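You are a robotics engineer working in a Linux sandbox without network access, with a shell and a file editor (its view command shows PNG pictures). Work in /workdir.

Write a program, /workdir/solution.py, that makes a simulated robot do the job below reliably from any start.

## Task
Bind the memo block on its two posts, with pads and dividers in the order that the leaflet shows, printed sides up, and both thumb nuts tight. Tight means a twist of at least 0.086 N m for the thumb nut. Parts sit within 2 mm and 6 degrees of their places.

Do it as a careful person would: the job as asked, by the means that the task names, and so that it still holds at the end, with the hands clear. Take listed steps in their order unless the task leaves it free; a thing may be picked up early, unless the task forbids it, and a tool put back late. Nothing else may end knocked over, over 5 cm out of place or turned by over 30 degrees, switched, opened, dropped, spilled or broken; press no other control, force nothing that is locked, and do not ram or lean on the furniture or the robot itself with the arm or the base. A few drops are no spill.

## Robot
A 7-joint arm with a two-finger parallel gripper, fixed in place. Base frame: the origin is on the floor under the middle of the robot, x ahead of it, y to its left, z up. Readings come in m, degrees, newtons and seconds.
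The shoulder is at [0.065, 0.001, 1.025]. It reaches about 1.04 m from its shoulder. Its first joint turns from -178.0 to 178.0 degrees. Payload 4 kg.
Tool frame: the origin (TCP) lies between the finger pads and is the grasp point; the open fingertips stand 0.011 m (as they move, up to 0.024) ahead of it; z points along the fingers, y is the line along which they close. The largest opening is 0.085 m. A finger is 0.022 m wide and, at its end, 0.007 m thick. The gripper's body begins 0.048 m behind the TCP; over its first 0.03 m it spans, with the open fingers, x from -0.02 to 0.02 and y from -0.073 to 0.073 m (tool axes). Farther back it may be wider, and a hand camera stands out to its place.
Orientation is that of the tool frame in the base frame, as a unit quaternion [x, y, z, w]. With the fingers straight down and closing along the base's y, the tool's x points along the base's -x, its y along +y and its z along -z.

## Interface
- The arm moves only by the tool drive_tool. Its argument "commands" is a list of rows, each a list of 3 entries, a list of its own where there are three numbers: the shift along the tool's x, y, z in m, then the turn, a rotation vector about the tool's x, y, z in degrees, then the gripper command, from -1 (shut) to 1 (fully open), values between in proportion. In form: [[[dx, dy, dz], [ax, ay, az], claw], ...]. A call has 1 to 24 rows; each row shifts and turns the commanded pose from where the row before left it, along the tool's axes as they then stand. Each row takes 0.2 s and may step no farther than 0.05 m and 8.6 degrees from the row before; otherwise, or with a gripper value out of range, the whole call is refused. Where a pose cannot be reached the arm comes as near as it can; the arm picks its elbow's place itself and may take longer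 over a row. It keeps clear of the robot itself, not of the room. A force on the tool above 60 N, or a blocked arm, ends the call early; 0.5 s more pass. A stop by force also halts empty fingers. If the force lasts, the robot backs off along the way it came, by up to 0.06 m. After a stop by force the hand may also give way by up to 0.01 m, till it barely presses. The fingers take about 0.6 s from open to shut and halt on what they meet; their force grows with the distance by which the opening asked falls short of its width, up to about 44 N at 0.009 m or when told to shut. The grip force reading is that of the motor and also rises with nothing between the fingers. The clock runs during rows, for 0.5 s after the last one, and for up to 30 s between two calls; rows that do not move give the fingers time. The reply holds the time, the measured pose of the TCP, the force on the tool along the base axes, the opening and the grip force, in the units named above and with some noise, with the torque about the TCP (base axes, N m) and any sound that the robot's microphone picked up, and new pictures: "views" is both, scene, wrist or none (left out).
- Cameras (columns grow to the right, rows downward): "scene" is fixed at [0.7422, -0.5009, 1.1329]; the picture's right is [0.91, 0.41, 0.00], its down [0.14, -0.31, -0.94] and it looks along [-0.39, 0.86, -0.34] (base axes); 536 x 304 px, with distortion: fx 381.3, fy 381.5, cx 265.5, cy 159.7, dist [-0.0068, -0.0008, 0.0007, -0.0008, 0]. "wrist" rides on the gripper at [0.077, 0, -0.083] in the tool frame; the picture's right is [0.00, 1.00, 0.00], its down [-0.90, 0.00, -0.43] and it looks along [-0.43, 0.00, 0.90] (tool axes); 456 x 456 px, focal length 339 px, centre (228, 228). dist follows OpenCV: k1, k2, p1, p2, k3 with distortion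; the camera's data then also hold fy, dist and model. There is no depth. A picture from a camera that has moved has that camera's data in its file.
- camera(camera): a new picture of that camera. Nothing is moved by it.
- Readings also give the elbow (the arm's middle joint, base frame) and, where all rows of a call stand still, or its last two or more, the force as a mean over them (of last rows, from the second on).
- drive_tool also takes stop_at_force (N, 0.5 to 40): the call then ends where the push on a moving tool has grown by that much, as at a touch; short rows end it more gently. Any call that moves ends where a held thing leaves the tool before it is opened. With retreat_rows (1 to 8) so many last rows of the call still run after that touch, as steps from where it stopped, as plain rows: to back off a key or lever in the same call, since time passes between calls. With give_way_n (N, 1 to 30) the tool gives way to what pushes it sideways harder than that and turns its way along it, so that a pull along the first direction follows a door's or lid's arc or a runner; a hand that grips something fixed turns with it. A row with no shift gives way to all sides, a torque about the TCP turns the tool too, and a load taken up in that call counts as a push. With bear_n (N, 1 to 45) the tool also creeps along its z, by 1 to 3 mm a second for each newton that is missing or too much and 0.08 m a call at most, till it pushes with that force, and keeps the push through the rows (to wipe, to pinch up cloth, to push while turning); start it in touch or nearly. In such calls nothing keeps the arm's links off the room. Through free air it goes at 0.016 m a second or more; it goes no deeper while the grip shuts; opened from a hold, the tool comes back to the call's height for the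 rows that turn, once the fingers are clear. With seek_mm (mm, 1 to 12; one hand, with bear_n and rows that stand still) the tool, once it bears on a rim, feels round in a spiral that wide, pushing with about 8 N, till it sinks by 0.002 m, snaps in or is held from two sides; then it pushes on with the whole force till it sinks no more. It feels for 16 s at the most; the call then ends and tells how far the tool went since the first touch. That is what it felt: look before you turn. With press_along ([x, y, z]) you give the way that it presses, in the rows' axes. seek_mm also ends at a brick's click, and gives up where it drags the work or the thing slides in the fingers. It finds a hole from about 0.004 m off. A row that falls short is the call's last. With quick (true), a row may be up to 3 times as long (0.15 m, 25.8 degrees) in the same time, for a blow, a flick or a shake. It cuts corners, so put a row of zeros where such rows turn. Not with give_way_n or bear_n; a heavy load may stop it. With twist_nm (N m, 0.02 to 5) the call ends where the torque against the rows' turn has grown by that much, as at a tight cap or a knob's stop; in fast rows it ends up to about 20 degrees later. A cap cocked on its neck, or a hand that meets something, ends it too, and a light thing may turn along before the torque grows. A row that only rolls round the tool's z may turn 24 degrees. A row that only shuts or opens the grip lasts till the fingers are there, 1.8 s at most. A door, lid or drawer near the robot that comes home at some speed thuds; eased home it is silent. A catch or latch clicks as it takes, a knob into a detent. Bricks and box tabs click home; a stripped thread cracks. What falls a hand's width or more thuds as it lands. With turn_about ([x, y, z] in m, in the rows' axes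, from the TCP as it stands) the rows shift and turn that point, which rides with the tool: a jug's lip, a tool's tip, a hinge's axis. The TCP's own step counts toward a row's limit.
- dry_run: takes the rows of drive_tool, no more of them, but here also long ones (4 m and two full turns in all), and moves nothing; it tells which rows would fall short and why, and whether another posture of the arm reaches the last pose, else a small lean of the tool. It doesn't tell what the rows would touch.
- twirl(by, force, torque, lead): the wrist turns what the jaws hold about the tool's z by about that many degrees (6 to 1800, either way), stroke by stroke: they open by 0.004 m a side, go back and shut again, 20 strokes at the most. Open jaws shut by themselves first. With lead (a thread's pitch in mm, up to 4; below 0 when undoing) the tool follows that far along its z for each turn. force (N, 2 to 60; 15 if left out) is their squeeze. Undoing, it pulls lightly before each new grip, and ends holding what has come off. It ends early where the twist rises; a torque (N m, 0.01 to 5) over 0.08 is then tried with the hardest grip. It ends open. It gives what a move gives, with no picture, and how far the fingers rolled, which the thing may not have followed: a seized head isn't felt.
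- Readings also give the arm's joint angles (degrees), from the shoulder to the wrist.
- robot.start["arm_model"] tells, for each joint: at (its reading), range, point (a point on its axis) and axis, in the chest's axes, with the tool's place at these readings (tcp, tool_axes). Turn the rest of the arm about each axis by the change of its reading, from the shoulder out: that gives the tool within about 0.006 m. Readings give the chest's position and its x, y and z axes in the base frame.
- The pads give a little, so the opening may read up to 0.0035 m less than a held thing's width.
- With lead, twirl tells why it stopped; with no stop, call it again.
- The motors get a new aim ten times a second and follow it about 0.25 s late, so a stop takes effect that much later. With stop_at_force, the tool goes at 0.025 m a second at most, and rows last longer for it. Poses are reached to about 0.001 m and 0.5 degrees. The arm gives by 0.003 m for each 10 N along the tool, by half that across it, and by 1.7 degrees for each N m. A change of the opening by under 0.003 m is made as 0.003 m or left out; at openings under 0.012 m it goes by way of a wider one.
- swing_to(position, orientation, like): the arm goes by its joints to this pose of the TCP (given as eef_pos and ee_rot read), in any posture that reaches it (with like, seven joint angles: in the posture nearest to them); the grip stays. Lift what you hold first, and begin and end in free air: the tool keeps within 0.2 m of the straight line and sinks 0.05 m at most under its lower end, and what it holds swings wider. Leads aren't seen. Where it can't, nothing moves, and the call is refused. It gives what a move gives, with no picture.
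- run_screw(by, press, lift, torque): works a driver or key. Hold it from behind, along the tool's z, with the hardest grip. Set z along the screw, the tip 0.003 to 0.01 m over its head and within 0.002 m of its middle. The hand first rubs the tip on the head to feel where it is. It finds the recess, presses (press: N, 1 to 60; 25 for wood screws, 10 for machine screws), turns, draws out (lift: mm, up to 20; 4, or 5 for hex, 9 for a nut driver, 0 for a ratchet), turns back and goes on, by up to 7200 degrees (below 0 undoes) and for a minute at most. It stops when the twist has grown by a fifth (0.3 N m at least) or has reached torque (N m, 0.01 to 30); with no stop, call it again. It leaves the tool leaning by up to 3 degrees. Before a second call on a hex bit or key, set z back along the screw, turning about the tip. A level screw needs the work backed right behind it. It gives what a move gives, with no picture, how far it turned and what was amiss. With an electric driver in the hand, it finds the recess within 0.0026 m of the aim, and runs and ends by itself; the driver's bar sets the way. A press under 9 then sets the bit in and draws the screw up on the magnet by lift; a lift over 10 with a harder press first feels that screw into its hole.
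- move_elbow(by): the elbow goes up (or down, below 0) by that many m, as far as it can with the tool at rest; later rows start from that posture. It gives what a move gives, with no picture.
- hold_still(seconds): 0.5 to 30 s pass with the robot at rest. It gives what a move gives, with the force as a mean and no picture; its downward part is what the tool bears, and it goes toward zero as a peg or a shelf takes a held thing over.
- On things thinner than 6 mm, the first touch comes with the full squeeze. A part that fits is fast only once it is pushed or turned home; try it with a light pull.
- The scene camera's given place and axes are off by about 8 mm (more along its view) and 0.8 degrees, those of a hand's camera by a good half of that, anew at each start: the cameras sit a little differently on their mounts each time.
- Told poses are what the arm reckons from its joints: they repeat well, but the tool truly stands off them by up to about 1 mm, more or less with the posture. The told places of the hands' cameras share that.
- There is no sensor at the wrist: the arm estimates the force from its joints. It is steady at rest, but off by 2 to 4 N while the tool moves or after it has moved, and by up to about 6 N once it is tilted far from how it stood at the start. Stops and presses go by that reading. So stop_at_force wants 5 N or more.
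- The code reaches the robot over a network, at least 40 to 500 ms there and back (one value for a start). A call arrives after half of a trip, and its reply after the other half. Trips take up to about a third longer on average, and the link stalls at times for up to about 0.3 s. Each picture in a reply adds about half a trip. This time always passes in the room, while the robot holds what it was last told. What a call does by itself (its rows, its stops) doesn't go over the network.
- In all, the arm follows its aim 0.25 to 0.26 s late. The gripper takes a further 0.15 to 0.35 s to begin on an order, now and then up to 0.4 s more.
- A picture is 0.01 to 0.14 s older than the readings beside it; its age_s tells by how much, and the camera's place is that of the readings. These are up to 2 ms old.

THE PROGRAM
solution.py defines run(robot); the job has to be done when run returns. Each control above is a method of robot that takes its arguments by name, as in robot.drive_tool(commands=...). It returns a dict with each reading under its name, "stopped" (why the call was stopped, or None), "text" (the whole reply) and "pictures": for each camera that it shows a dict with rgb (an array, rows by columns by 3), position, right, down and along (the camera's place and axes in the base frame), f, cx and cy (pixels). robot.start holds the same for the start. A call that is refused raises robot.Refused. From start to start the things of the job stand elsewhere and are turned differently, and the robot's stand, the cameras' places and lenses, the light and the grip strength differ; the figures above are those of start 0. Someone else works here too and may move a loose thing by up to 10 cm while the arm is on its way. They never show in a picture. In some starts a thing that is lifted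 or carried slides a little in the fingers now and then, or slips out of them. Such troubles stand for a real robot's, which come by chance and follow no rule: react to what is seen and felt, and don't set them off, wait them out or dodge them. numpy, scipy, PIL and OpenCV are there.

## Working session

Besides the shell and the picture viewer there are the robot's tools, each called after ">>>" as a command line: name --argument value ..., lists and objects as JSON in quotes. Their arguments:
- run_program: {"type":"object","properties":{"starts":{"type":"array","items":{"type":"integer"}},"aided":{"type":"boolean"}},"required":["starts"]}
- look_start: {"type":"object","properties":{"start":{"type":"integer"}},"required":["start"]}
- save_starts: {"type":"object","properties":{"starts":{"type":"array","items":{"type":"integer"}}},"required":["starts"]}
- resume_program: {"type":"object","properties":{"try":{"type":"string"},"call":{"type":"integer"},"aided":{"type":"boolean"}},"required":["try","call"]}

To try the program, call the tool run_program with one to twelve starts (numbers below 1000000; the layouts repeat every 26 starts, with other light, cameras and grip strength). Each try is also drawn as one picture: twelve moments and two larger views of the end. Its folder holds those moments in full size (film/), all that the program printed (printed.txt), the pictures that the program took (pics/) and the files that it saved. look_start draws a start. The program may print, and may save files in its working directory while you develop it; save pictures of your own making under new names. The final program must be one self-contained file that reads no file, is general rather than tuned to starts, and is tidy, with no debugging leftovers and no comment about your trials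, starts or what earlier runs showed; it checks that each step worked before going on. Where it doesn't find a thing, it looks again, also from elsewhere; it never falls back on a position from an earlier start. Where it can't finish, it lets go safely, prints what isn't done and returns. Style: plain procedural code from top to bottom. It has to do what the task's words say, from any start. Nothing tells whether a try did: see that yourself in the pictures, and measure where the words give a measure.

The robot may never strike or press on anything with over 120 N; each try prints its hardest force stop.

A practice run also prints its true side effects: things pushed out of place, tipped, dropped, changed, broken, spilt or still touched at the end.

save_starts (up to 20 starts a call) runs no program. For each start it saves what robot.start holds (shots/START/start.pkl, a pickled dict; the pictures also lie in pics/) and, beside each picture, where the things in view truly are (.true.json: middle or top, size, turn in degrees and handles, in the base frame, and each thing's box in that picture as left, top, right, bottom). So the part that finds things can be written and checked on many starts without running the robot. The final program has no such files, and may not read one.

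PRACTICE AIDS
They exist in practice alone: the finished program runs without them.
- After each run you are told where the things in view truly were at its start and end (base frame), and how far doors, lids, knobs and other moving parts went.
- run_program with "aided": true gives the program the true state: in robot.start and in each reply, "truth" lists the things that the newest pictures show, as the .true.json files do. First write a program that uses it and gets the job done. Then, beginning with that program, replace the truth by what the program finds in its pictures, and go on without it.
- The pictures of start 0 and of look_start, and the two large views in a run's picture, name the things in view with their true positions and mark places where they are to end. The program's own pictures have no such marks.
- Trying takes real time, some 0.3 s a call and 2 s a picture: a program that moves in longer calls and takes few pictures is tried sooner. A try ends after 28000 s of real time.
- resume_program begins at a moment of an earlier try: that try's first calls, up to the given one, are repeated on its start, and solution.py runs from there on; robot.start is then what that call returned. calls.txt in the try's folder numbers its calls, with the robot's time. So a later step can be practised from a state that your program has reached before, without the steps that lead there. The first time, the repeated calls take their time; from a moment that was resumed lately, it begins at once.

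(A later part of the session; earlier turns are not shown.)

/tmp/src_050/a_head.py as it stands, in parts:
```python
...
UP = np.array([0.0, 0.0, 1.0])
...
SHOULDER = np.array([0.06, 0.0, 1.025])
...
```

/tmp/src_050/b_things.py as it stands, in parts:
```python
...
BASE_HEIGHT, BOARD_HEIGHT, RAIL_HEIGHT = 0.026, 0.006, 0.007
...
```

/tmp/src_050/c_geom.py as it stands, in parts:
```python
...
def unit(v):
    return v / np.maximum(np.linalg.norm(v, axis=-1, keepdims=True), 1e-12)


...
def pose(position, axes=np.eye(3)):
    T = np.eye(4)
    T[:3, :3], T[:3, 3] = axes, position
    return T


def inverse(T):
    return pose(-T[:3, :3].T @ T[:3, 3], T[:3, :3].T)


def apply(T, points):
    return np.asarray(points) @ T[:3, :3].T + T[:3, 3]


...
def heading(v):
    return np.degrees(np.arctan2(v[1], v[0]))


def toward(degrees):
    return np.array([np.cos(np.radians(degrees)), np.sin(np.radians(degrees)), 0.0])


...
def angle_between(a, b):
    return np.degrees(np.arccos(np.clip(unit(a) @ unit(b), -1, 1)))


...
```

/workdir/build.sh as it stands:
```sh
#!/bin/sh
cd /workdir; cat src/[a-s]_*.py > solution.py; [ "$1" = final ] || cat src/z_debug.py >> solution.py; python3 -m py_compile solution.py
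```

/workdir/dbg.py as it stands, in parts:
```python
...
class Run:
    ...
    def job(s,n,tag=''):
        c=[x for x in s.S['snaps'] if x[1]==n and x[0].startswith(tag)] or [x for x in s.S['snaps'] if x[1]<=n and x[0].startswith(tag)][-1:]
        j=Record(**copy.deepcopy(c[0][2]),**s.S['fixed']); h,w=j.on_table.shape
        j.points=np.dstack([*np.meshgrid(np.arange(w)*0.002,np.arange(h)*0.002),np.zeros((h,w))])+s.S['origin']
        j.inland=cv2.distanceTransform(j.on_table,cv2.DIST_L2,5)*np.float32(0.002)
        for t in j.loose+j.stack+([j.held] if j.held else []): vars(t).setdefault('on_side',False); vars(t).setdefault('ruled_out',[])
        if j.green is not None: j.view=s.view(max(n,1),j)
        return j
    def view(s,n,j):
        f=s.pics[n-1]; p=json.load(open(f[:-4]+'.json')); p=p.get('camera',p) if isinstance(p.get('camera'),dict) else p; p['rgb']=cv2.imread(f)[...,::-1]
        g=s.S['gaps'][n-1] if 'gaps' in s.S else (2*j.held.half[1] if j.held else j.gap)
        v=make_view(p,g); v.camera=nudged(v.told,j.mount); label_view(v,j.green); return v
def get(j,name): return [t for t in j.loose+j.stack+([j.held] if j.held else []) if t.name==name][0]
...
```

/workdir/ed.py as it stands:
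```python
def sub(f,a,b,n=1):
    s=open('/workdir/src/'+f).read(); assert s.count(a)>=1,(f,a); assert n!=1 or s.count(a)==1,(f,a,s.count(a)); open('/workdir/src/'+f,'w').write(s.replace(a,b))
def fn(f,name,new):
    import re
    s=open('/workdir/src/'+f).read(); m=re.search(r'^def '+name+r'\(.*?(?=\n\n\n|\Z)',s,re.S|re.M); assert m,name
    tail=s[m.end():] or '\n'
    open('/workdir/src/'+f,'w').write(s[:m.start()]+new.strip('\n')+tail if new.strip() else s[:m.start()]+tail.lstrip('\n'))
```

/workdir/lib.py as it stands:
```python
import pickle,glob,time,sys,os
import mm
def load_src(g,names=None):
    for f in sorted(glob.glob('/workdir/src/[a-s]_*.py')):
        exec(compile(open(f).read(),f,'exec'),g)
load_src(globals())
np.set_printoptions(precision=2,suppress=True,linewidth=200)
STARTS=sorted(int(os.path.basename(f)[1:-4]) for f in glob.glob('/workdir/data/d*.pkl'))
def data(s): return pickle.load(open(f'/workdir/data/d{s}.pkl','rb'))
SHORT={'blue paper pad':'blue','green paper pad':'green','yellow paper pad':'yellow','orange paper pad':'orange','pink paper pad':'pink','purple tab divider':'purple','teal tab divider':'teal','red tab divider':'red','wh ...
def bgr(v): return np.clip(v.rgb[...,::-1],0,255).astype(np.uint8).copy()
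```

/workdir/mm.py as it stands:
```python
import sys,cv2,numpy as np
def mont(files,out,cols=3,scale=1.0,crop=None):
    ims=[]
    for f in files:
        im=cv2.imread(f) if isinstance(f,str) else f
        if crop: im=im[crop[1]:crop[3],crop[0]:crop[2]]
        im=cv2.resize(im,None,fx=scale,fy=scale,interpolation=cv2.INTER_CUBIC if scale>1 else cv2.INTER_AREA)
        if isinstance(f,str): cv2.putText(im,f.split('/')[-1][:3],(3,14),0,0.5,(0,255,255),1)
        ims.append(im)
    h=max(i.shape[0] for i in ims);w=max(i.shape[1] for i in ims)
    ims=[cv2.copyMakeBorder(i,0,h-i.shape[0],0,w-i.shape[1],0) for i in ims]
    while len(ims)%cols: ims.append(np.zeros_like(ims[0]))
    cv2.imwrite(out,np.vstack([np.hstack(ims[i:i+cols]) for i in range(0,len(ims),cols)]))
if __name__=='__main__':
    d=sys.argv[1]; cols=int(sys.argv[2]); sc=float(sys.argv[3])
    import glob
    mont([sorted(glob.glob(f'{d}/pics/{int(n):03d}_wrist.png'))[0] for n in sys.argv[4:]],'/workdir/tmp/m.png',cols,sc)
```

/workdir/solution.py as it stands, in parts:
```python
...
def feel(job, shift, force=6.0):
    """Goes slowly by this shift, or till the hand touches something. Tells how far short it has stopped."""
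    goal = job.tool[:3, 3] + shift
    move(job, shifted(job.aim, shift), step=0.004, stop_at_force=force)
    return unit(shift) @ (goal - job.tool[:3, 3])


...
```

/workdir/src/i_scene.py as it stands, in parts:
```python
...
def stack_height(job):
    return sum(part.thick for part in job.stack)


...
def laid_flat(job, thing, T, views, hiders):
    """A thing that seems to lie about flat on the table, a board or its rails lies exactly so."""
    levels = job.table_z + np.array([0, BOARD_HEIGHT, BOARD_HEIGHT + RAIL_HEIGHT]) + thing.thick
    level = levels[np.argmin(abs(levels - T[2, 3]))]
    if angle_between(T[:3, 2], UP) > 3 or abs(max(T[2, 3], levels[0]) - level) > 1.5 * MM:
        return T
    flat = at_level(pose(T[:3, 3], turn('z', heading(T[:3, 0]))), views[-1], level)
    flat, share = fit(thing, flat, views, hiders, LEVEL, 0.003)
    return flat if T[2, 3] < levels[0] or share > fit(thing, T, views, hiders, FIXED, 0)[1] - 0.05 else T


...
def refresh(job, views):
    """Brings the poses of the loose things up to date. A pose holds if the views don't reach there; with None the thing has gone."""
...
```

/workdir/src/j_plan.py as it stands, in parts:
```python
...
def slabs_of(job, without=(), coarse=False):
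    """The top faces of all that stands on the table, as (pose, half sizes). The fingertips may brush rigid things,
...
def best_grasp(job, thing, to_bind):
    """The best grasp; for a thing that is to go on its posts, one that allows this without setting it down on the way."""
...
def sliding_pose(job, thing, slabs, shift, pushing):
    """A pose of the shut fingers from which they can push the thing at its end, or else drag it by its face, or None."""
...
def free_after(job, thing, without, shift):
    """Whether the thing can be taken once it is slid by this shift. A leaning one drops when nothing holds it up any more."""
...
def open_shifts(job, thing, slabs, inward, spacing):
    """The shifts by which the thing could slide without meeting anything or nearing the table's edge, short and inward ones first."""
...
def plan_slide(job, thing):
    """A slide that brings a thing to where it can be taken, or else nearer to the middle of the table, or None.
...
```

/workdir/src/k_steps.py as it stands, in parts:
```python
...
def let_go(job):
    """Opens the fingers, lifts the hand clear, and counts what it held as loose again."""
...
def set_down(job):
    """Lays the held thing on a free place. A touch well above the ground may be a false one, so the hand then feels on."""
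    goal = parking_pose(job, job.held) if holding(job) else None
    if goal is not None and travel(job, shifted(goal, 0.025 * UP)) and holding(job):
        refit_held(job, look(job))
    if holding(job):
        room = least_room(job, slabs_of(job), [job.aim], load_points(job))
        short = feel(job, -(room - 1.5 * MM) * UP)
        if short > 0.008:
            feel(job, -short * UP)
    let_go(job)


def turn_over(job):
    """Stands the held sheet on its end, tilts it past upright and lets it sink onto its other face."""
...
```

View /workdir/runs/050_start175/film.png

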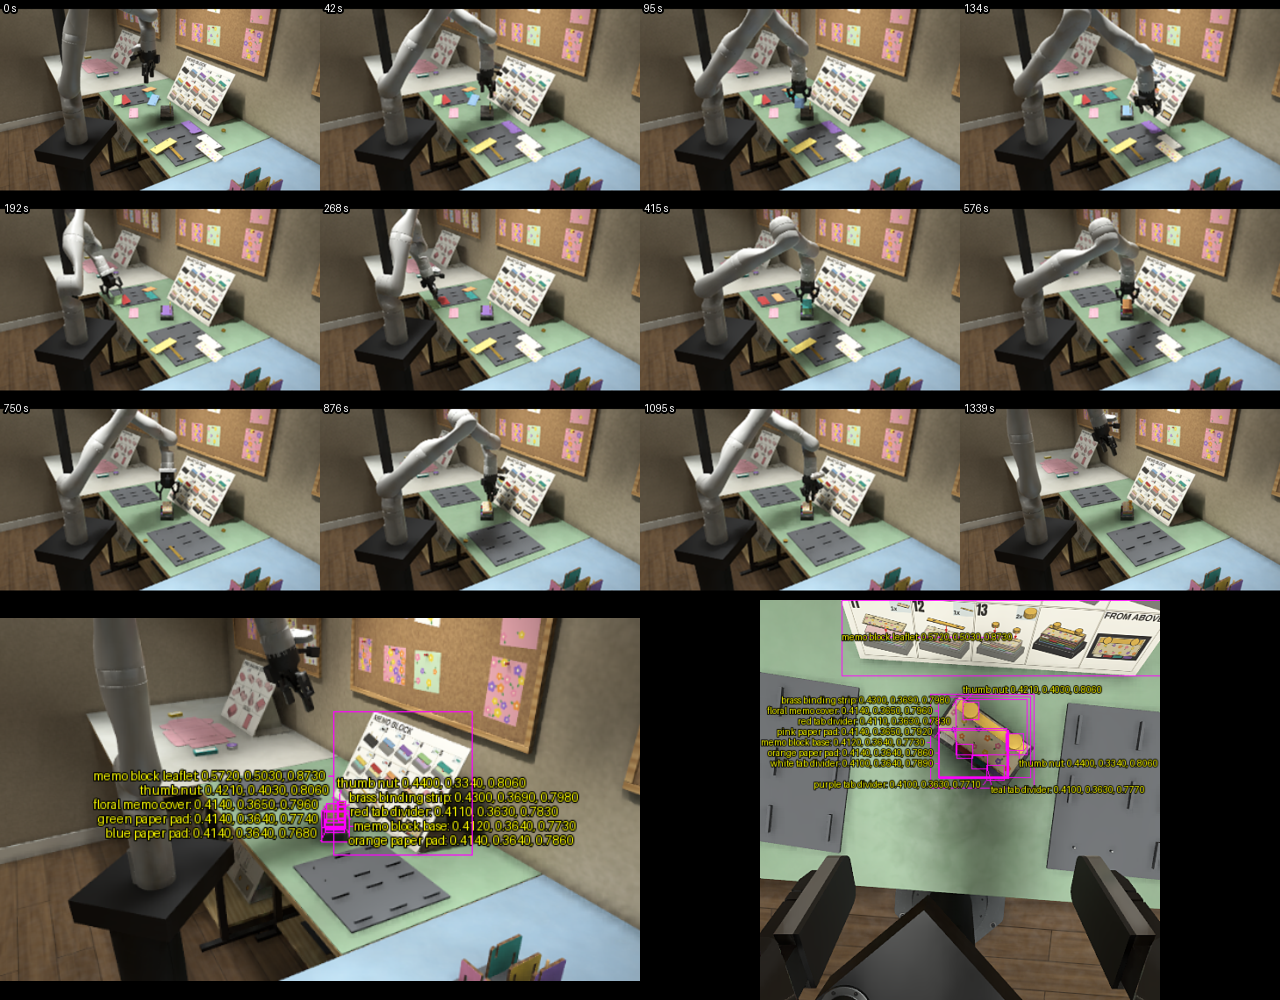

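```bash
cd /workdir; awk '$1>=555 && $1<=600' runs/050_start176/log.txt | cut -c1-420; echo; awk '$1>=475 && $1<=505' runs/050_start179/log.txt | cut -c1-420; echo; awk '$1>=64 && $1<=100' runs/050_start179/log.txt | cut -c1-420
```

```text
  559 v69   refit_held  -> 1.51m (-13.2 -0.0 15.3 y-0.2 t13.8) gap51.9 F39
  559 v69  pick_up -> True gap51.9 F39
  559 v69  thread_on
  559 v69   hover_over_posts
  559 v69    sighting_pose (543.5 449.8 832.8 y71.9 t13.8) -> (453.6 416.0 836.8 y71.9 t13.8) [-60.  75.   4.]
  565 v70    refit_held  -> 0.00m (-13.2 -0.0 15.3 y-0.2 t13.8) gap51.9 F38
  565 v70    refit_base  -> True (542.1 440.7 766.3 y71.9 t0.0)
  568 v71    refit_held  -> 0.00m (-13.2 -0.0 15.3 y-0.2 t13.8) gap51.9 F39
  568 v71   hover_over_posts -> (543.1 450.0 832.8 y71.7 t13.8) 
  577 v71   ease_down (543.1 450.0 832.8 y71.7 t13.8) -> 11.54m of 10.5 miss [ 0.05  0.11 -0.03  0.14] F[-0.4, 1.8, -0.8]
  578 v72   refit_held  -> 0.00m (-13.2 -0.0 15.3 y-0.2 t13.8) gap51.9 F39
  580 v72   SHORT clock: 580.3|eef_pos: [0.5438, 0.4502, 0.8147]|ee_rot: [0.805, 0.581, 0.098, -0.074]|contact_force: [-3.8, -1.7, 9.8]|mean force: [-3.71, -1.69, 9.87] want (543.4 450.9 808.6 y72.0 t13.8) at (543.7 450.3 814.8 y71.6 t14.1) [27.9, 54.6, -23.5, 69.9, 15.8, 46.6, 21.8]
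  584 v72   SHORT clock: 584.5|eef_pos: [0.5427, 0.4502, 0.843]|ee_rot: [0.805, 0.581, 0.099, -0.073]|contact_force: [0.1, 0.2, -0.2]|mean force: [0.18, 0.2, -0.17]|ft_ want (543.7 450.3 849.8 y71.6 t14.1) at (542.6 450.3 843.1 y71.6 t14.1) [27.9, 52.3, -24.0, 68.9, 15.2, 49.8, 21.9]
  587 v73   is_seated red -> [True True] (540.7 441.5 784.3 y72.0 t0.0) base (542.1 440.7 766.3 y71.9 t0.0)
  587 v73  thread_on -> True 
  587 v73  pick_up orange True
  591 v74   best_grasp orange -> plan(spin0 lean14 shift0 depth5.5 cost1.1 roll-112 direct) (357.2 549.2 757.3 y-43.9 t0.0)
  597 v75   best_grasp orange -> plan(spin0 lean14 shift0 depth5.5 cost1.1 roll-112 direct) (357.1 549.3 757.3 y-43.9 t0.0)

  476 v58    refit_held  -> 0.00m (-13.0 0.0 15.5 y-0.3 t14.1) gap52.1 F23
  476 v58   hover_over_posts -> (464.5 402.2 832.8 y28.5 t14.1) 
  486 v58   ease_down (464.5 402.2 832.8 y28.5 t14.1) -> 11.38m of 10.5 miss [-0.25  0.13 -0.31  0.22] F[-0.9, 1.6, 1.5]
  487 v59   refit_held  -> 0.00m (-13.0 0.0 15.5 y-0.3 t14.1) gap52.1 F23
  490 v59   SHORT clock: 490.1|eef_pos: [0.4651, 0.4025, 0.8145]|ee_rot: [0.962, 0.244, 0.12, -0.033]|contact_force: [-3.4, -2.5, 14.5]|mean force: [-3.47, -2.5, 14.47] want (464.2 402.4 807.2 y28.5 t14.1) at (465.1 402.9 814.4 y28.4 t14.3) [31.0, 44.9, -26.2, 93.6, 39.6, 37.0, -50.2]
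  494 v59   SHORT clock: 494.5|eef_pos: [0.4641, 0.402, 0.8425]|ee_rot: [0.962, 0.244, 0.12, -0.034]|contact_force: [0.0, 1.7, 0.5]|mean force: [0.15, 1.74, 0.5]|ft_tor want (465.1 402.9 849.4 y28.4 t14.3) at (464.1 402.4 842.4 y28.4 t14.3) [29.9, 42.4, -28.0, 92.6, 37.4, 40.4, -47.9]
  497 v60   is_seated red -> [True True] (456.0 398.0 784.1 y28.4 t0.0) base (457.7 396.3 766.1 y28.9 t0.0)
  497 v60  thread_on -> True 
  497 v60  pick_up orange True
  501 v61   best_grasp orange -> plan(skew spin180 lean14 shift0 depth5.5 cost7.0 roll79 INDIRECT) (245.1 695.4 755.6 y-21.8 t14.5)

   70 v10   best_grasp blue -> plan(spin0 lean14 shift0 depth2.6 cost2.7 roll-129 direct) (176.2 397.5 752.7 y-35.1 t20.2)
   79 v10   SHORT clock: 79.1|eef_pos: [0.1657, 0.3808, 0.8033]|ee_rot: [0.942, -0.264, 0.166, -0.127]|contact_force: [-0.5, 0.6, 1.2]|mean force: [-0.46, 0.59, 1.09]|f want (166.2 383.6 799.7 y-40.0 t25.0) at (165.8 381.4 803.2 y-33.8 t24.1) [100.0, 32.4, 11.0, 127.6, 55.8, 20.3, -175.2]
   81 v10   swing (274.1 345.7 1010.1 y-38.4 t15.5)
   82 v10   swing -> None 
   86 v10   SHORT clock: 85.8|eef_pos: [0.1717, 0.3813, 0.8109]|ee_rot: [0.925, -0.314, 0.172, -0.124]|contact_force: [0.3, 0.7, 1.1]|mean force: [0.35, 0.77, 1.22]|ft_ want (166.2 383.6 799.7 y-40.0 t25.0) at (171.8 381.9 810.8 y-40.0 t24.5) [99.3, 31.9, 10.3, 125.5, 50.0, 23.9, -174.7]
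   86 v10  pick_up -> False gap61.6 F0
   86 v10  pick_up blue True
   90 v11   best_grasp blue -> plan(spin0 lean14 shift12 depth2.9 cost2.8 roll-128 direct) (175.9 397.6 752.8 y-35.1 t20.3)
   96 v11   SHORT clock: 95.5|eef_pos: [0.1737, 0.3757, 0.803]|ee_rot: [0.936, -0.285, 0.166, -0.125]|contact_force: [0.5, 1.4, 1.0]|mean force: [0.39, 1.36, 1.07]|ft_t want (176.0 376.4 799.7 y-40.0 t24.8) at (173.7 376.2 803.0 y-36.3 t24.0) [100.6, 32.4, 13.3, 128.0, 53.5, 19.2, -174.4]
   98 v11   swing (277.1 343.6 1010.1 y-38.5 t15.5)
   99 v11   swing -> None 
```

```bash
cd /workdir; awk '$1>=135 && $1<=330' runs/050_start174/log.txt | grep -v "parking_pose\|sighting" | cut -c1-170 | head -90
```

```text
  136 v19   refit_held  -> 0.20m (-5.3 0.1 16.2 y-0.3 t13.9) gap52.0 F17
  136 v19  pick_up -> True gap52.0 F17
  136 v19  thread_on
  136 v19   hover_over_posts
  140 v19    SHORT stopped in row 18: the held thing left the tool; the commanded pose is now the measured one want (389.2 509.1 835.8 y-62.3 t13.9) at (422.5 487.3 845.7
  140 v19   hover_over_posts -> None 
  140 v19   set_down
  142 v19   set_down -> None 
  142 v19  thread_on -> False 
  142 v19  unearth purple
  142 v19   look_for purple
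  146 v20   look_for -> True 
  146 v20  unearth -> True 
  146 v20  pick_up purple True
  150 v21   best_grasp purple -> plan(spin180 lean14 shift0 depth1.4 cost3.5 roll70 direct) (425.0 469.2 771.6 y-64.8 t0.7)
  156 v22   best_grasp purple -> plan(skew spin180 lean14 shift0 depth0.9 cost8.9 roll57 INDIRECT) (425.0 469.2 771.4 y-64.8 t0.2)
  166 v22   feel  -> 0.44m  z792.9
  168 v22   set_down
  171 v22   set_down -> None 
  171 v22  pick_up -> False gap62.4 F0
  171 v22  unearth purple
  171 v22   look_for purple
  174 v23   look_for -> True 
  174 v23  unearth -> True 
  174 v23  pick_up purple True
  177 v24   best_grasp purple -> plan(skew spin0 lean14 shift0 depth0.7 cost9.3 roll-113 INDIRECT) (421.3 469.2 771.1 y-65.8 t0.2)
  177 v24   slide_free purple
  177 v24    plan_slide purple -> None 
  177 v24   slide_free -> False 
  213 v25   best_grasp purple -> plan(skew spin0 lean14 shift0 depth1.1 cost9.0 roll-113 INDIRECT) (421.3 469.5 771.5 y-65.8 t0.2)
  219 v25   feel  -> -0.44m  z791.4
  222 v25   set_down
  225 v25   set_down -> None 
  225 v25  pick_up -> False gap62.7 F0
  225 v25  unearth purple
  225 v25   look_for purple
  228 v26   look_for -> True 
  228 v26  unearth -> True 
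  228 v26  pick_up purple True
  232 v27   best_grasp purple -> plan(skew spin180 lean14 shift-14 depth0.9 cost9.5 roll56 INDIRECT) (419.4 466.7 771.2 y-64.3 t0.5)
  232 v27   slide_free purple
  232 v27    plan_slide purple -> None 
  232 v27   slide_free -> False 
  266 v28   best_grasp purple -> plan(skew spin180 lean14 shift-14 depth0.9 cost9.5 roll56 INDIRECT) (419.4 466.8 771.4 y-64.3 t0.4)
  276 v28   feel  -> 0.21m  z791.7
  278 v28   SHORT stopped in row 1: the held thing left the tool; the commanded pose is now the measured one want (412.5 480.3 791.8 y103.7 t13.9) at (415.3 481.1 796.0 y
  278 v28   set_down
  280 v28   set_down -> None 
  280 v28  pick_up -> False gap62.4 F0
  280 v28  unearth purple
  280 v28   look_for purple
  283 v29   look_for -> True 
  283 v29  unearth -> True 
  283 v29  pick_up purple True
  286 v30   best_grasp purple -> plan(spin180 lean14 shift0 depth5.5 cost0.9 roll69 direct) (414.7 466.1 771.0 y-63.8 t20.6)
  286 v30   slide_free purple
  286 v30    plan_slide purple ->  (430.4 466.2 800.5 y52.7 t14.0)[  7.78 -39.24   0.  ]False
  296 v30    feel  -> 1.10m  z797.9
  302 v30    SHORT clock: 301.6|eef_pos: [0.4383, 0.4274, 0.8332]|ee_rot: [0.888, 0.443, 0.108, -0.055]|contact_force: [1.0, -0.7, -0.5]|mean force: [1.04, -0.65, -0.46] 
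  302 v30   slide_free -> True 
  302 v30  pick_up -> False gap12.1 F0
  302 v30  pick_up purple True
  304 v31   best_grasp purple -> plan(spin0 lean14 shift0 depth5.5 cost1.4 roll-130 direct) (418.7 441.6 768.3 y-63.7 t20.3)
  311 v32   best_grasp purple -> plan(spin180 lean14 shift-4 depth5.5 cost1.1 roll70 direct) (418.8 441.9 768.6 y-63.7 t19.8)
  327 v32   feel  -> -0.10m  z784.6
```

```bash
cd /workdir; cat dbg.py | head -60; python3 - <<'P'
from dbg import *
import time
r=Run('050_start174'); j=r.job(24,'slide_free')
th=[t for t in j.loose if t.name=='purple'][0]
print(apply(inverse(j.base.pose),th.pose[:3,3])*1000, heading(th.pose[:3,0])-heading(j.base.pose[:3,0]))
inward = SHOULDER + 0.45 * toward(j.bearing) - th.pose[:3, 3]
slabs=slabs_of(j,[th]); sh=open_shifts(j,th,slabs,inward,15); print(len(sh))
for s in sh[:12]:
    t=time.time(); fa=free_after(j,th,[th],s); t1=time.time(); stroke=unit(s)*(np.linalg.norm(s)+.01); sp=sliding_pose(j,th,slabs,stroke,False)
    print((s@j.base.pose[:3,:3]*1000).round(),fa,sp is not None,round(t1-t,2),round(time.time()-t1,2))
import mm
mm.mont([bgr(r.view(n,j)) for n in (21,22,24,25,28,30)],'tmp/m.png',3,1)
P
```

```text
from lib import *
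import json,copy
class Run:
    def __init__(s,d):
        s.d=sorted(glob.glob(f'/workdir/runs/*{d}'))[-1]; s.S=pickle.load(open(s.d+'/snaps.pkl','rb')); s.pics=sorted(glob.glob(s.d+'/pics/*_wrist.png'),key=lambda f:int(os.path.basename(f).split('_')[0]))
        s.pics=[p for p in s.pics if not os.path.basename(p).startswith('000')]
    def job(s,n,tag=''):
        c=[x for x in s.S['snaps'] if x[1]==n and x[0].startswith(tag)] or [x for x in s.S['snaps'] if x[1]<=n and x[0].startswith(tag)][-1:]
        j=Record(**copy.deepcopy(c[0][2]),**s.S['fixed']); h,w=j.on_table.shape
        j.points=np.dstack([*np.meshgrid(np.arange(w)*0.002,np.arange(h)*0.002),np.zeros((h,w))])+s.S['origin']
        j.inland=cv2.distanceTransform(j.on_table,cv2.DIST_L2,5)*np.float32(0.002)
        for t in j.loose+j.stack+([j.held] if j.held else []): vars(t).setdefault('on_side',False); vars(t).setdefault('ruled_out',[])
        if j.green is not None: j.view=s.view(max(n,1),j)
        return j
    def view(s,n,j):
        f=s.pics[n-1]; p=json.load(open(f[:-4]+'.json')); p=p.get('camera',p) if isinstance(p.get('camera'),dict) else p; p['rgb']=cv2.imread(f)[...,::-1]
        g=s.S['gaps'][n-1] if 'gaps' in s.S else (2*j.held.half[1] if j.held else j.gap)
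        v=make_view(p,g); v.camera=nudged(v.told,j.mount); label_view(v,j.green); return v
def get(j,name): return [t for t in j.loose+j.stack+([j.held] if j.held else []) if t.name==name][0]
def dots(im,uv,c,k=1,r=5):
    for q in uv: cv2.circle(im,tuple(np.round(((q+.5)*k-.5)*8).astype(int).clip(-9999,99999).tolist()),r,c,-1,cv2.LINE_AA,3)
def overlay(v,things,hiders=(),k=1,matches=True):
    im=cv2.resize(bgr(v),None,fx=k,fy=k,interpolation=cv2.INTER_CUBIC); cl=clear_of(v,hiders)
    if len(hiders): im[cv2.resize(cl,None,fx=k,fy=k)<0.5]//=2
    for p,T in things:
        if T is None: continue
        dots(im,project(v,apply(T,np.vstack([p.rim,p.bores])[:,:3])),(0,255,255),k,4)
        if matches:
            m=edge_matches(p,T,v,odds_of(v,p.colours),cl,3,True); uv=project(v,apply(T,m.points)); e=m.target-np.sum(uv*m.across,1)
            q=uv+m.across*e[:,None]; dots(im,q[abs(e)<1.2],(0,255,0),k,7); dots(im,q[abs(e)>=1.2],(0,0,255),k,7)
    return im
def scene(v,j,k=1): return overlay(v,[(t,t.pose) for t in j.loose],k=k,matches=False)
[ -8.67 -18.11   4.8 ] -3.8752712257245605
63
[ 13. -27.  -0.] False False 0.03 0.43
[ 20. -23.   0.] False False 0.03 0.43
[  6. -29.  -0.] False False 0.03 0.43
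[ 25. -17.   0.] False False 0.03 0.44
[ -2. -30.  -0.] True False 0.03 0.43
[ 28. -10.   0.] False False 0.03 0.42
[-10. -28.  -0.] True False 0.03 0.42
[30. -2.  0.] False False 0.03 0.44
[-17. -25.  -0.] True False 0.04 0.42
[-23. -20.  -0.] True False 0.04 0.43
[-27. -13.  -0.] True False 0.04 0.42
[-29.  -6.  -0.] True False 0.04 0.43
```

View /workdir/tmp/m.png

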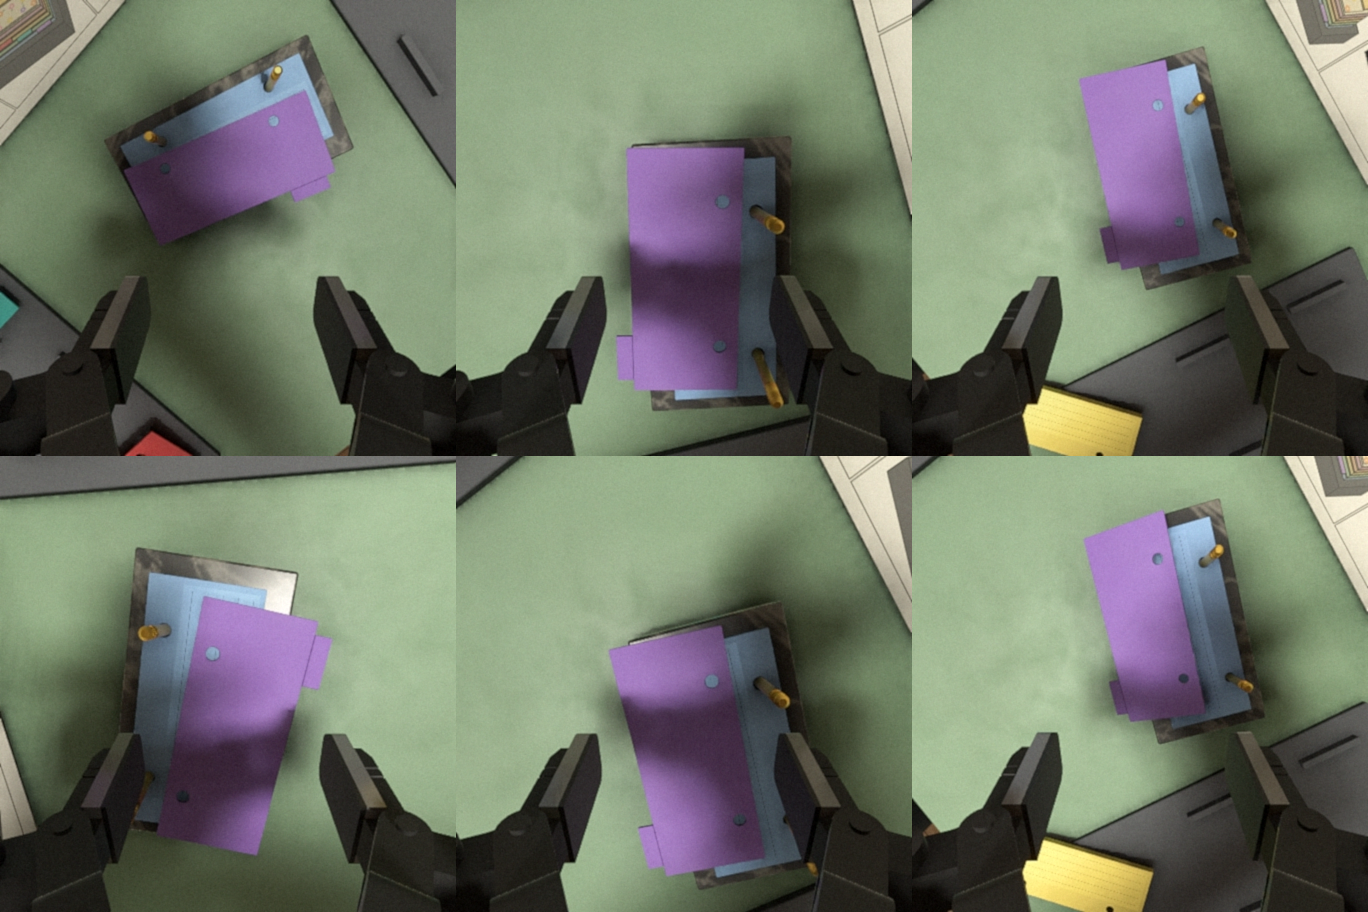

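```bash
cd /workdir; python3 - <<'P'
from ed import *
sub('i_scene.py','''    """A thing that seems to lie about flat on the table, a board or its rails lies exactly so."""
    levels = job.table_z + np.array([0, BOARD_HEIGHT, BOARD_HEIGHT + RAIL_HEIGHT]) + thing.thick
''','''    """A thing that seems to lie about flat on the table, a board or its rails, or a part on the stack, lies exactly so."""
    heights = [0, BOARD_HEIGHT, BOARD_HEIGHT + RAIL_HEIGHT] + [BASE_HEIGHT + stack_height(job)] * (thing.name != 'nut')
    levels = job.table_z + np.array(heights) + thing.thick
''')
P
./build.sh; cat lib.py | head -20; python3 - <<'P'
from dbg import *
import time
r=Run('050_start174')
for n in (21,24,27):
    j=r.job(n,'best_grasp'); th=get(j,'purple'); refresh(j,[j.view])
    print((apply(inverse(j.base.pose),th.pose[:3,3])*1000).round(2), angle_between(th.pose[:3,2],UP))
    p=best_grasp(j,th,True); print({k:v for k,v in vars(p).items() if k not in('tool','up')})
    t=time.time(); s=plan_slide(j,th); print(None if s is None else (s.shift@j.base.pose[:3,:3]*1000).round(),time.time()-t)
P
python3 resume.py 050_start174 20 pick_up 1; sed -n 1,40p resume.py | cut -c1-220
```

```text
import pickle,glob,time,sys,os
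import mm
def load_src(g,names=None):
    for f in sorted(glob.glob('/workdir/src/[a-s]_*.py')):
        exec(compile(open(f).read(),f,'exec'),g)
load_src(globals())
np.set_printoptions(precision=2,suppress=True,linewidth=200)
STARTS=sorted(int(os.path.basename(f)[1:-4]) for f in glob.glob('/workdir/data/d*.pkl'))
def data(s): return pickle.load(open(f'/workdir/data/d{s}.pkl','rb'))
SHORT={'blue paper pad':'blue','green paper pad':'green','yellow paper pad':'yellow','orange paper pad':'orange','pink paper pad':'pink','purple tab divider':'purple','teal tab divider':'teal','red tab divider':'red','white tab divider':'white','floral memo cover':'cover','brass binding strip':'strip','thumb nut':'nut','memo block base':'base'}
def bgr(v): return np.clip(v.rgb[...,::-1],0,255).astype(np.uint8).copy()
[ -7.1  -14.84   6.02] 8.062173285079494e-05
{'width': np.float64(0.052), 'depth': np.float64(0.0020222450441602893), 'cost': np.float64(2.910343115031625), 'square': True, 'spin': 180, 'lean': 14, 'shift': np.float64(4.163336342344337e-17), 'direct': True}
[ 18. -36.  -0.] 0.14237308502197266
[ -8.63 -18.12   6.02] 1.225395709315776e-05
{'width': np.float64(0.052), 'depth': np.float64(0.002020571524968314), 'cost': np.float64(2.9078931269215165), 'square': True, 'spin': 180, 'lean': 14, 'shift': np.float64(4.163336342344337e-17), 'direct': True}
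[ 18. -36.  -0.] 0.14499354362487793
[ -7.51 -20.99   6.02] 8.471310599481343e-05
{'width': np.float64(0.052), 'depth': np.float64(0.002020384303890025), 'cost': np.float64(2.9132875800645697), 'square': True, 'spin': 180, 'lean': 14, 'shift': np.float64(4.163336342344337e-17), 'direct': True}
[ 19. -35.  -0.] 0.14481329917907715
050_start174 call ['80', '146.1', 's', 'drive_tool']
"""python3 resume.py RUN VIEW [TAG] [MAXTHINGS] [extra.py]: solution.py := program that goes on from that view of that run (dev only)"""
from dbg import *
import base64,zlib,subprocess
d,n=sys.argv[1],int(sys.argv[2]); tag=sys.argv[3] if len(sys.argv)>3 else ''; k=int(sys.argv[4]) if len(sys.argv)>4 else 99
r=Run(d); j=r.job(n,tag); del j.view; del j.points
for t in j.loose+j.stack+[j.held]*(j.held is not None):
    f=make_parts().get(t.name) or make_nut(); t.colours=f.colours
    for a,b in vars(f).items(): vars(t).setdefault(a,b)
subprocess.run('./build.sh'); blob=base64.b64encode(zlib.compress(pickle.dumps((j,r.S['origin'])))).decode()
open('solution.py','a').write(f'''
def _run(robot):
    import base64,zlib
    job,origin=_pk.loads(zlib.decompress(base64.b64decode({blob!r})))
    h,w=job.on_table.shape; job.points=np.dstack([*np.meshgrid(np.arange(w)*0.002,np.arange(h)*0.002),np.zeros((h,w))])+origin
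    job.robot=robot; note(job,robot.start); _J[0]=job; look(job)
    if 'before' in globals(): before(job)
    if job.held is not None: set_down(job)
    things=[t for n in job.order+['nut'] for t in job.loose if t.name==n]
    for t in things[:{k}]:
        if not bind(job,t): print('NOT DONE',t.name); break
    travel(job, high_pose(job.bearing, 20), gap=FULL_GAP)
'''+(open(sys.argv[5]).read() if len(sys.argv)>5 else ''))
if 'clocks' in r.S: print(os.path.basename(r.d),'call',min((l.split() for l in open(r.d+'/calls.txt')),key=lambda l:abs(float(l[1])-r.S['clocks'][n-1])))
```

>>> resume_program --try "050_start174" --call 80

```text
start 174: the program ran to its end; ended at 198 s after 41 calls; force stops 0; side effects: none; picture: runs/051_start174/film.png
truly, at the start (base frame, m): memo block base middle [0.441, 0.471, 0.773], turned -62.0 degrees; blue paper pad middle [0.274, 0.561, 0.753], turned 121.0 degrees; purple tab divider middle [0.594, 0.37, 0.754], turned -49.0 degrees; green paper pad middle [0.017, 0.635, 0.752], turned 120.0 degrees; teal tab divider middle [0.293, 0.675, 0.754], turned -43.0 degrees; yellow paper pad middle [0.402, 0.266, 0.75], turned 179.0 degrees; red tab divider middle [0.167, 0.54, 0.757], turned -43.0 degrees; orange paper pad middle [0.146, 0.516, 0.754], turned -146.0 degrees; white tab divider middle [0.691, 0.255, 0.754], turned -49.0 degrees; pink paper pad middle [0.08, 0.726, 0.755], turned 156.0 degrees; floral memo cover middle [0.684, 0.235, 0.756], turned 53.0 degrees; brass binding strip middle [0.554, 0.139, 0.754], turned -49.0 degrees; thumb nut middle [0.539, 0.084, 0.749], turned 32.0 degrees; thumb nut middle [0.604, 0.038, 0.746], turned -105.0 degrees; pad board middle [0.178, 0.662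, 0.746], turned -43.0 degrees
truly, at the end (base frame, m): memo block base middle [0.441, 0.471, 0.773], turned -62.0 degrees; blue paper pad middle [0.443, 0.472, 0.768], turned -62.0 degrees; purple tab divider middle [0.44, 0.469, 0.771], turned -62.0 degrees; green paper pad middle [0.017, 0.635, 0.752], turned 120.0 degrees; teal tab divider middle [0.293, 0.675, 0.754], turned -43.0 degrees; yellow paper pad middle [0.402, 0.266, 0.75], turned 179.0 degrees; red tab divider middle [0.167, 0.54, 0.757], turned -43.0 degrees; orange paper pad middle [0.146, 0.515, 0.754], turned -146.0 degrees; white tab divider middle [0.691, 0.255, 0.754], turned -49.0 degrees; pink paper pad middle [0.08, 0.726, 0.755], turned 156.0 degrees; floral memo cover middle [0.684, 0.235, 0.756], turned 53.0 degrees; brass binding strip middle [0.554, 0.139, 0.754], turned -49.0 degrees; thumb nut middle [0.539, 0.084, 0.749], turned 32.0 degrees; thumb nut middle [0.604, 0.038, 0.746], turned -105.0 degrees
stack 2 nuts 0 views 8 cpu 4
```

```bash
cd /workdir; ./build.sh; N=60 ./show.sh 183 | cut -c1-140 | sed -n 15,52p; awk '$1>=275 && $1<=410' runs/050_start177/log.txt | grep -v "parking_pose\|sighting" | cut -c1-150 | head -40;  awk '$1>=60 && $1<=80' runs/050_start177/log.txt | cut -c1-170
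```

```text
  127 v15  slide_free -> True
  129 v16  best_grasp blue -> plan(spin180 lean14 shift40 depth5.0 cost6.2 roll40 INDIRECT) (382.2 424.8 743.9 y-95.3 t0.0)
  135 v17  best_grasp blue -> plan(spin180 lean14 shift40 depth5.0 cost6.2 roll40 INDIRECT) (382.1 424.8 743.9 y-95.3 t0.0)
  151 v18  best_grasp blue -> plan(spin180 lean14 shift0 depth5.0 cost4.8 roll43 INDIRECT) (357.2 392.7 744.0 y-90.0 t0.0)
  177 v22  turn_over
  177 v22  toppling_pose blue -> (379.8 345.3 848.4 y150.3 t58.5)
  186 v22  turn_face -> None
  189 v22  turn_over -> None
  189 v22  unearth blue
  195 v23  look_for -> True
  195 v23  unearth -> True
  303 v38  best_grasp green -> plan(spin180 lean14 shift0 depth2.2 cost3.8 roll34 direct) (86.8 644.8 751.0 y-56.8 t18.2)
  308 v39  best_grasp green -> plan(spin180 lean14 shift0 depth2.3 cost3.7 roll34 direct) (86.8 644.9 751.0 y-56.8 t17.9)
  328 v40  SHORT stopped in row 14: the held thing left the tool; the commanded pose is now the measured one want (365.5 518.3 841.6 y-95.3 
  328 v40  hover_over_posts -> None
  331 v40  thread_on -> False
  331 v40  unearth green
  333 v41  look_for -> True
  333 v41  unearth -> True
  535 v67  feel  -> 6.09m touch z776.1
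  584 v73  SHORT clock: 583.7|eef_pos: [0.4525, 0.4803, 0.814]|ee_rot: [0.733, 0.669, 0.091, -0.083]|contact_force: [-0.5, -4.1, 11.6]|mean 
  588 v73  SHORT clock: 588.1|eef_pos: [0.4516, 0.4798, 0.8422]|ee_rot: [0.734, 0.668, 0.092, -0.081]|contact_force: [1.3, 0.7, -0.7]|mean f
  595 v75  best_grasp orange -> plan(skew spin0 lean46 shift0 depth5.5 cost8.9 roll-67 INDIRECT) (329.8 779.7 751.1 y-10.8 t6.4)
  601 v76  best_grasp orange -> plan(skew spin0 lean46 shift0 depth5.5 cost8.9 roll-67 INDIRECT) (329.7 779.5 751.2 y-10.8 t6.6)
  617 v77  refit_held  -> 6.65m (-3.8 2.5 21.3 y26.0 t45.5) gap56.9 F38
  626 v78  feel  -> 5.35m touch z774.6
  824 v102 SHORT stopped in row 24: the held thing left the tool; the commanded pose is now the measured one want (397.5 535.9 835.5 y-96.1 
  824 v102 hover_over_posts -> None
  826 v102 thread_on -> False
  826 v102 unearth cover
  830 v103 look_for -> True
  830 v103 unearth -> True
  897 v113 refit_held  -> 3.01m (-5.7 0.1 22.2 y-179.9 t14.8) gap13.9 F35
  978 v122 ease_down (430.5 436.1 839.3 y49.7 t0.0) -> 8.74m of 12.0 miss [-0.15 -0.07] F[-0.9, -0.7, 3.4]
 1176 v122 tighten -> True
 1187 v124 best_grasp nut -> plan(spin0 lean0 shift0 depth9.5 cost4.0 roll7 INDIRECT) (591.2 93.2 754.0 y11.4 t11.7)
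 1257 v131 ease_down (436.9 507.4 840.0 y53.4 t0.0) -> 8.93m of 12.0 miss [-0.06 -0.56] F[-1.2, 2.1, 4.3]
 1455 v131 tighten -> True 
  280 v30   is_seated green -> [True True] (407.6 400.4 776.5 y116.8 t0.0) base (409.4 401.2 766.5 y116.9 t0.0)
  280 v30  thread_on -> True 
  280 v30  unearth teal
  280 v30   look_for teal
  319 v37    may_be white -> False (751.0 246.2 747.1 y-29.2 t5.7)
  319 v37    may_be teal -> False (307.8 573.3 754.7 y-45.0 t0.0)
  319 v37    may_be cover -> False (756.9 150.4 756.2 y-41.3 t0.4)
  350 v43    may_be teal -> False (307.8 573.4 754.7 y-44.9 t0.1)
  350 v43    may_be cover -> False (757.2 150.6 755.8 y-41.1 t0.6)
  350 v43   look_for -> False 
  350 v43   pick_up orange False 1
  363 v44    best_grasp orange -> plan(spin0 lean14 shift0 depth3.0 cost0.9 roll71 INDIRECT) (313.0 573.7 759.1 y131.1 t0.5)
  368 v45    may_be teal -> False (307.5 573.9 754.4 y-44.9 t0.0)
  368 v45    best_grasp orange -> plan(spin0 lean14 shift0 depth3.0 cost0.9 roll71 INDIRECT) (313.1 573.8 758.9 y131.2 t0.3)
  381 v45    feel  -> 0.33m  z778.9
  386 v46    refit_held  -> 0.78m (-6.0 -0.0 19.7 y-0.1 t13.9) gap52.1 F18
  386 v46   pick_up -> True gap52.1 F18
  386 v46   set_down
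  386 v46    best_grasp orange -> plan(spin0 lean14 shift0 depth5.0 cost1.0 roll87 direct) (295.9 367.9 744.5 y135.0 t0.0)
  393 v47    refit_held  -> 0.00m (-6.0 -0.0 19.7 y-0.1 t13.9) gap52.1 F18
  396 v47    feel  -> -0.17m  z765.4
  399 v47   set_down -> None 
  403 v48  unearth -> True 
  403 v48  pick_up teal True
  407 v49   best_grasp teal -> plan(spin180 lean14 shift-12 depth5.5 cost1.3 roll74 direct) (307.9 573.3 755.5 y-44.9 t0.0)
   64 v9    feel  -> 8.50m touch z792.5
   66 v9    find_base [  ] -> True (410.2 400.8 766.5 y116.8 t0.0)
   66 v9    calibrate_at_base [   ] -> True mount [-5.55  1.2  -5.33] [ 0.11 -0.05 -0.49] table 740.5 base (410.2 400.8 766.5 y116.8 t0.0)
   66 v9    may_be white -> False (747.5 244.8 752.8 y-29.1 t0.8)
   66 v9    may_be cover -> False (756.9 150.4 756.5 y-41.3 t0.5)
   66 v9   take_stock -> True 
   66 v9   pick_up blue True
```

```bash
cd /workdir; sed -n 72,82p runs/050_start174/calls.txt | cut -c1-250; cat runs/050_start174/printed.txt | head; ls runs/050_start174/pics | head -4; cat runs/050_start174/pics/$(ls runs/050_start174/pics | grep json | sed -n 20p) | head -c 900; ./build.sh final; python3 -c "
import ast;ast.parse(open('solution.py').read())"; wc solution.py; grep -n "print\|open(\|import" solution.py
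```

```text
72 131.1 s drive_tool
73 133.2 s drive_tool
74 134.8 s drive_tool
75 135.5 s drive_tool
76 139.8 s drive_tool
77 141.3 s drive_tool
78 142.5 s drive_tool
79 145.3 s drive_tool
80 146.1 s drive_tool
81 149.2 s drive_tool
82 150.0 s drive_tool
stack 11 nuts 2 views 142 cpu 272
000_scene.json
000_scene.png
000_wrist.json
000_wrist.png
{"position": [0.633, 0.3308, 0.9026], "right": [-0.7629, -0.6465, 0.0026], "down": [-0.633, 0.7477, 0.2002], "along": [-0.1314, 0.1511, -0.9797], "f": 339.2, "cx": 228.0, "cy": 228.0, "age_s": 0.024}  2008  13965 106188 solution.py
2:from types import SimpleNamespace as Record
4:import cv2
5:import numpy as np
6:from scipy.optimize import least_squares, linear_sum_assignment
7:from scipy.spatial.transform import Rotation
636:    """For each third of a sheet that is in sight: whether it is speckled with colours, as the cover's printed side is."""
1960:        print('Not done for sure: a nut sits fast on its post, but has not run down as it should.')
2001:        print('Not done: the leaflet or the base was not found.')
2006:            print('Not done:', ', '.join(rest.name for rest in things[done:]))
```

```bash
cd /workdir; python3 - <<'P'
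from ed import *
sub('k_steps.py','''            feel(job, -short * UP)
    let_go(job)
''','''            feel(job, -short * UP)
    else:
        print('Lost from the fingers, to be picked up again:', job.held.name)
    let_go(job)
''')
P
./build.sh final; cp solution.py /tmp/final_052.py; rm -rf /tmp/src_052; cp -r src /tmp/src_052; tail -25 solution.py
```

```text
        elif thread_on(job):
            job.loose = [other for other in job.loose if other is not thing]
            job.stack.append(thing)
            thing.shades += [LABELS.index(c) for c in WASHED_OUT if LABELS.index(c) not in thing.shades]
            return True
    return False


def run(robot):
    parts, nuts = make_parts(), [make_nut(), make_nut()]
    job = Record(robot=robot, gap=FULL_GAP, bias=np.zeros(3), mount=np.zeros(6), green=None,
                 table_z=TABLE_Z, bearing=table_bearing(robot.start['pictures']['scene']),
                 loose=[*parts.values(), *nuts], held=None, stack=[], nuts_on=[], base_lost=False,
                 leaflet=make_thing('leaflet', ['white', 'grey'], (0.42, 0.3, 0.001)),
                 base=make_thing('base', ['grey', 'white', 'cream'], (0.1391, 0.0734, BASE_HEIGHT)))
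    note(job, robot.start)
    if not any(take_stock(job) for _ in range(3)):
        print('Not done: the leaflet or the base was not found.')
        return
    things = [parts[name] for name in job.order] + nuts
    for done, thing in enumerate(things):
        if not bind(job, thing):
            print('Not done:', ', '.join(rest.name for rest in things[done:]))
            break
    travel(job, high_pose(job.bearing, 20), gap=FULL_GAP)
```

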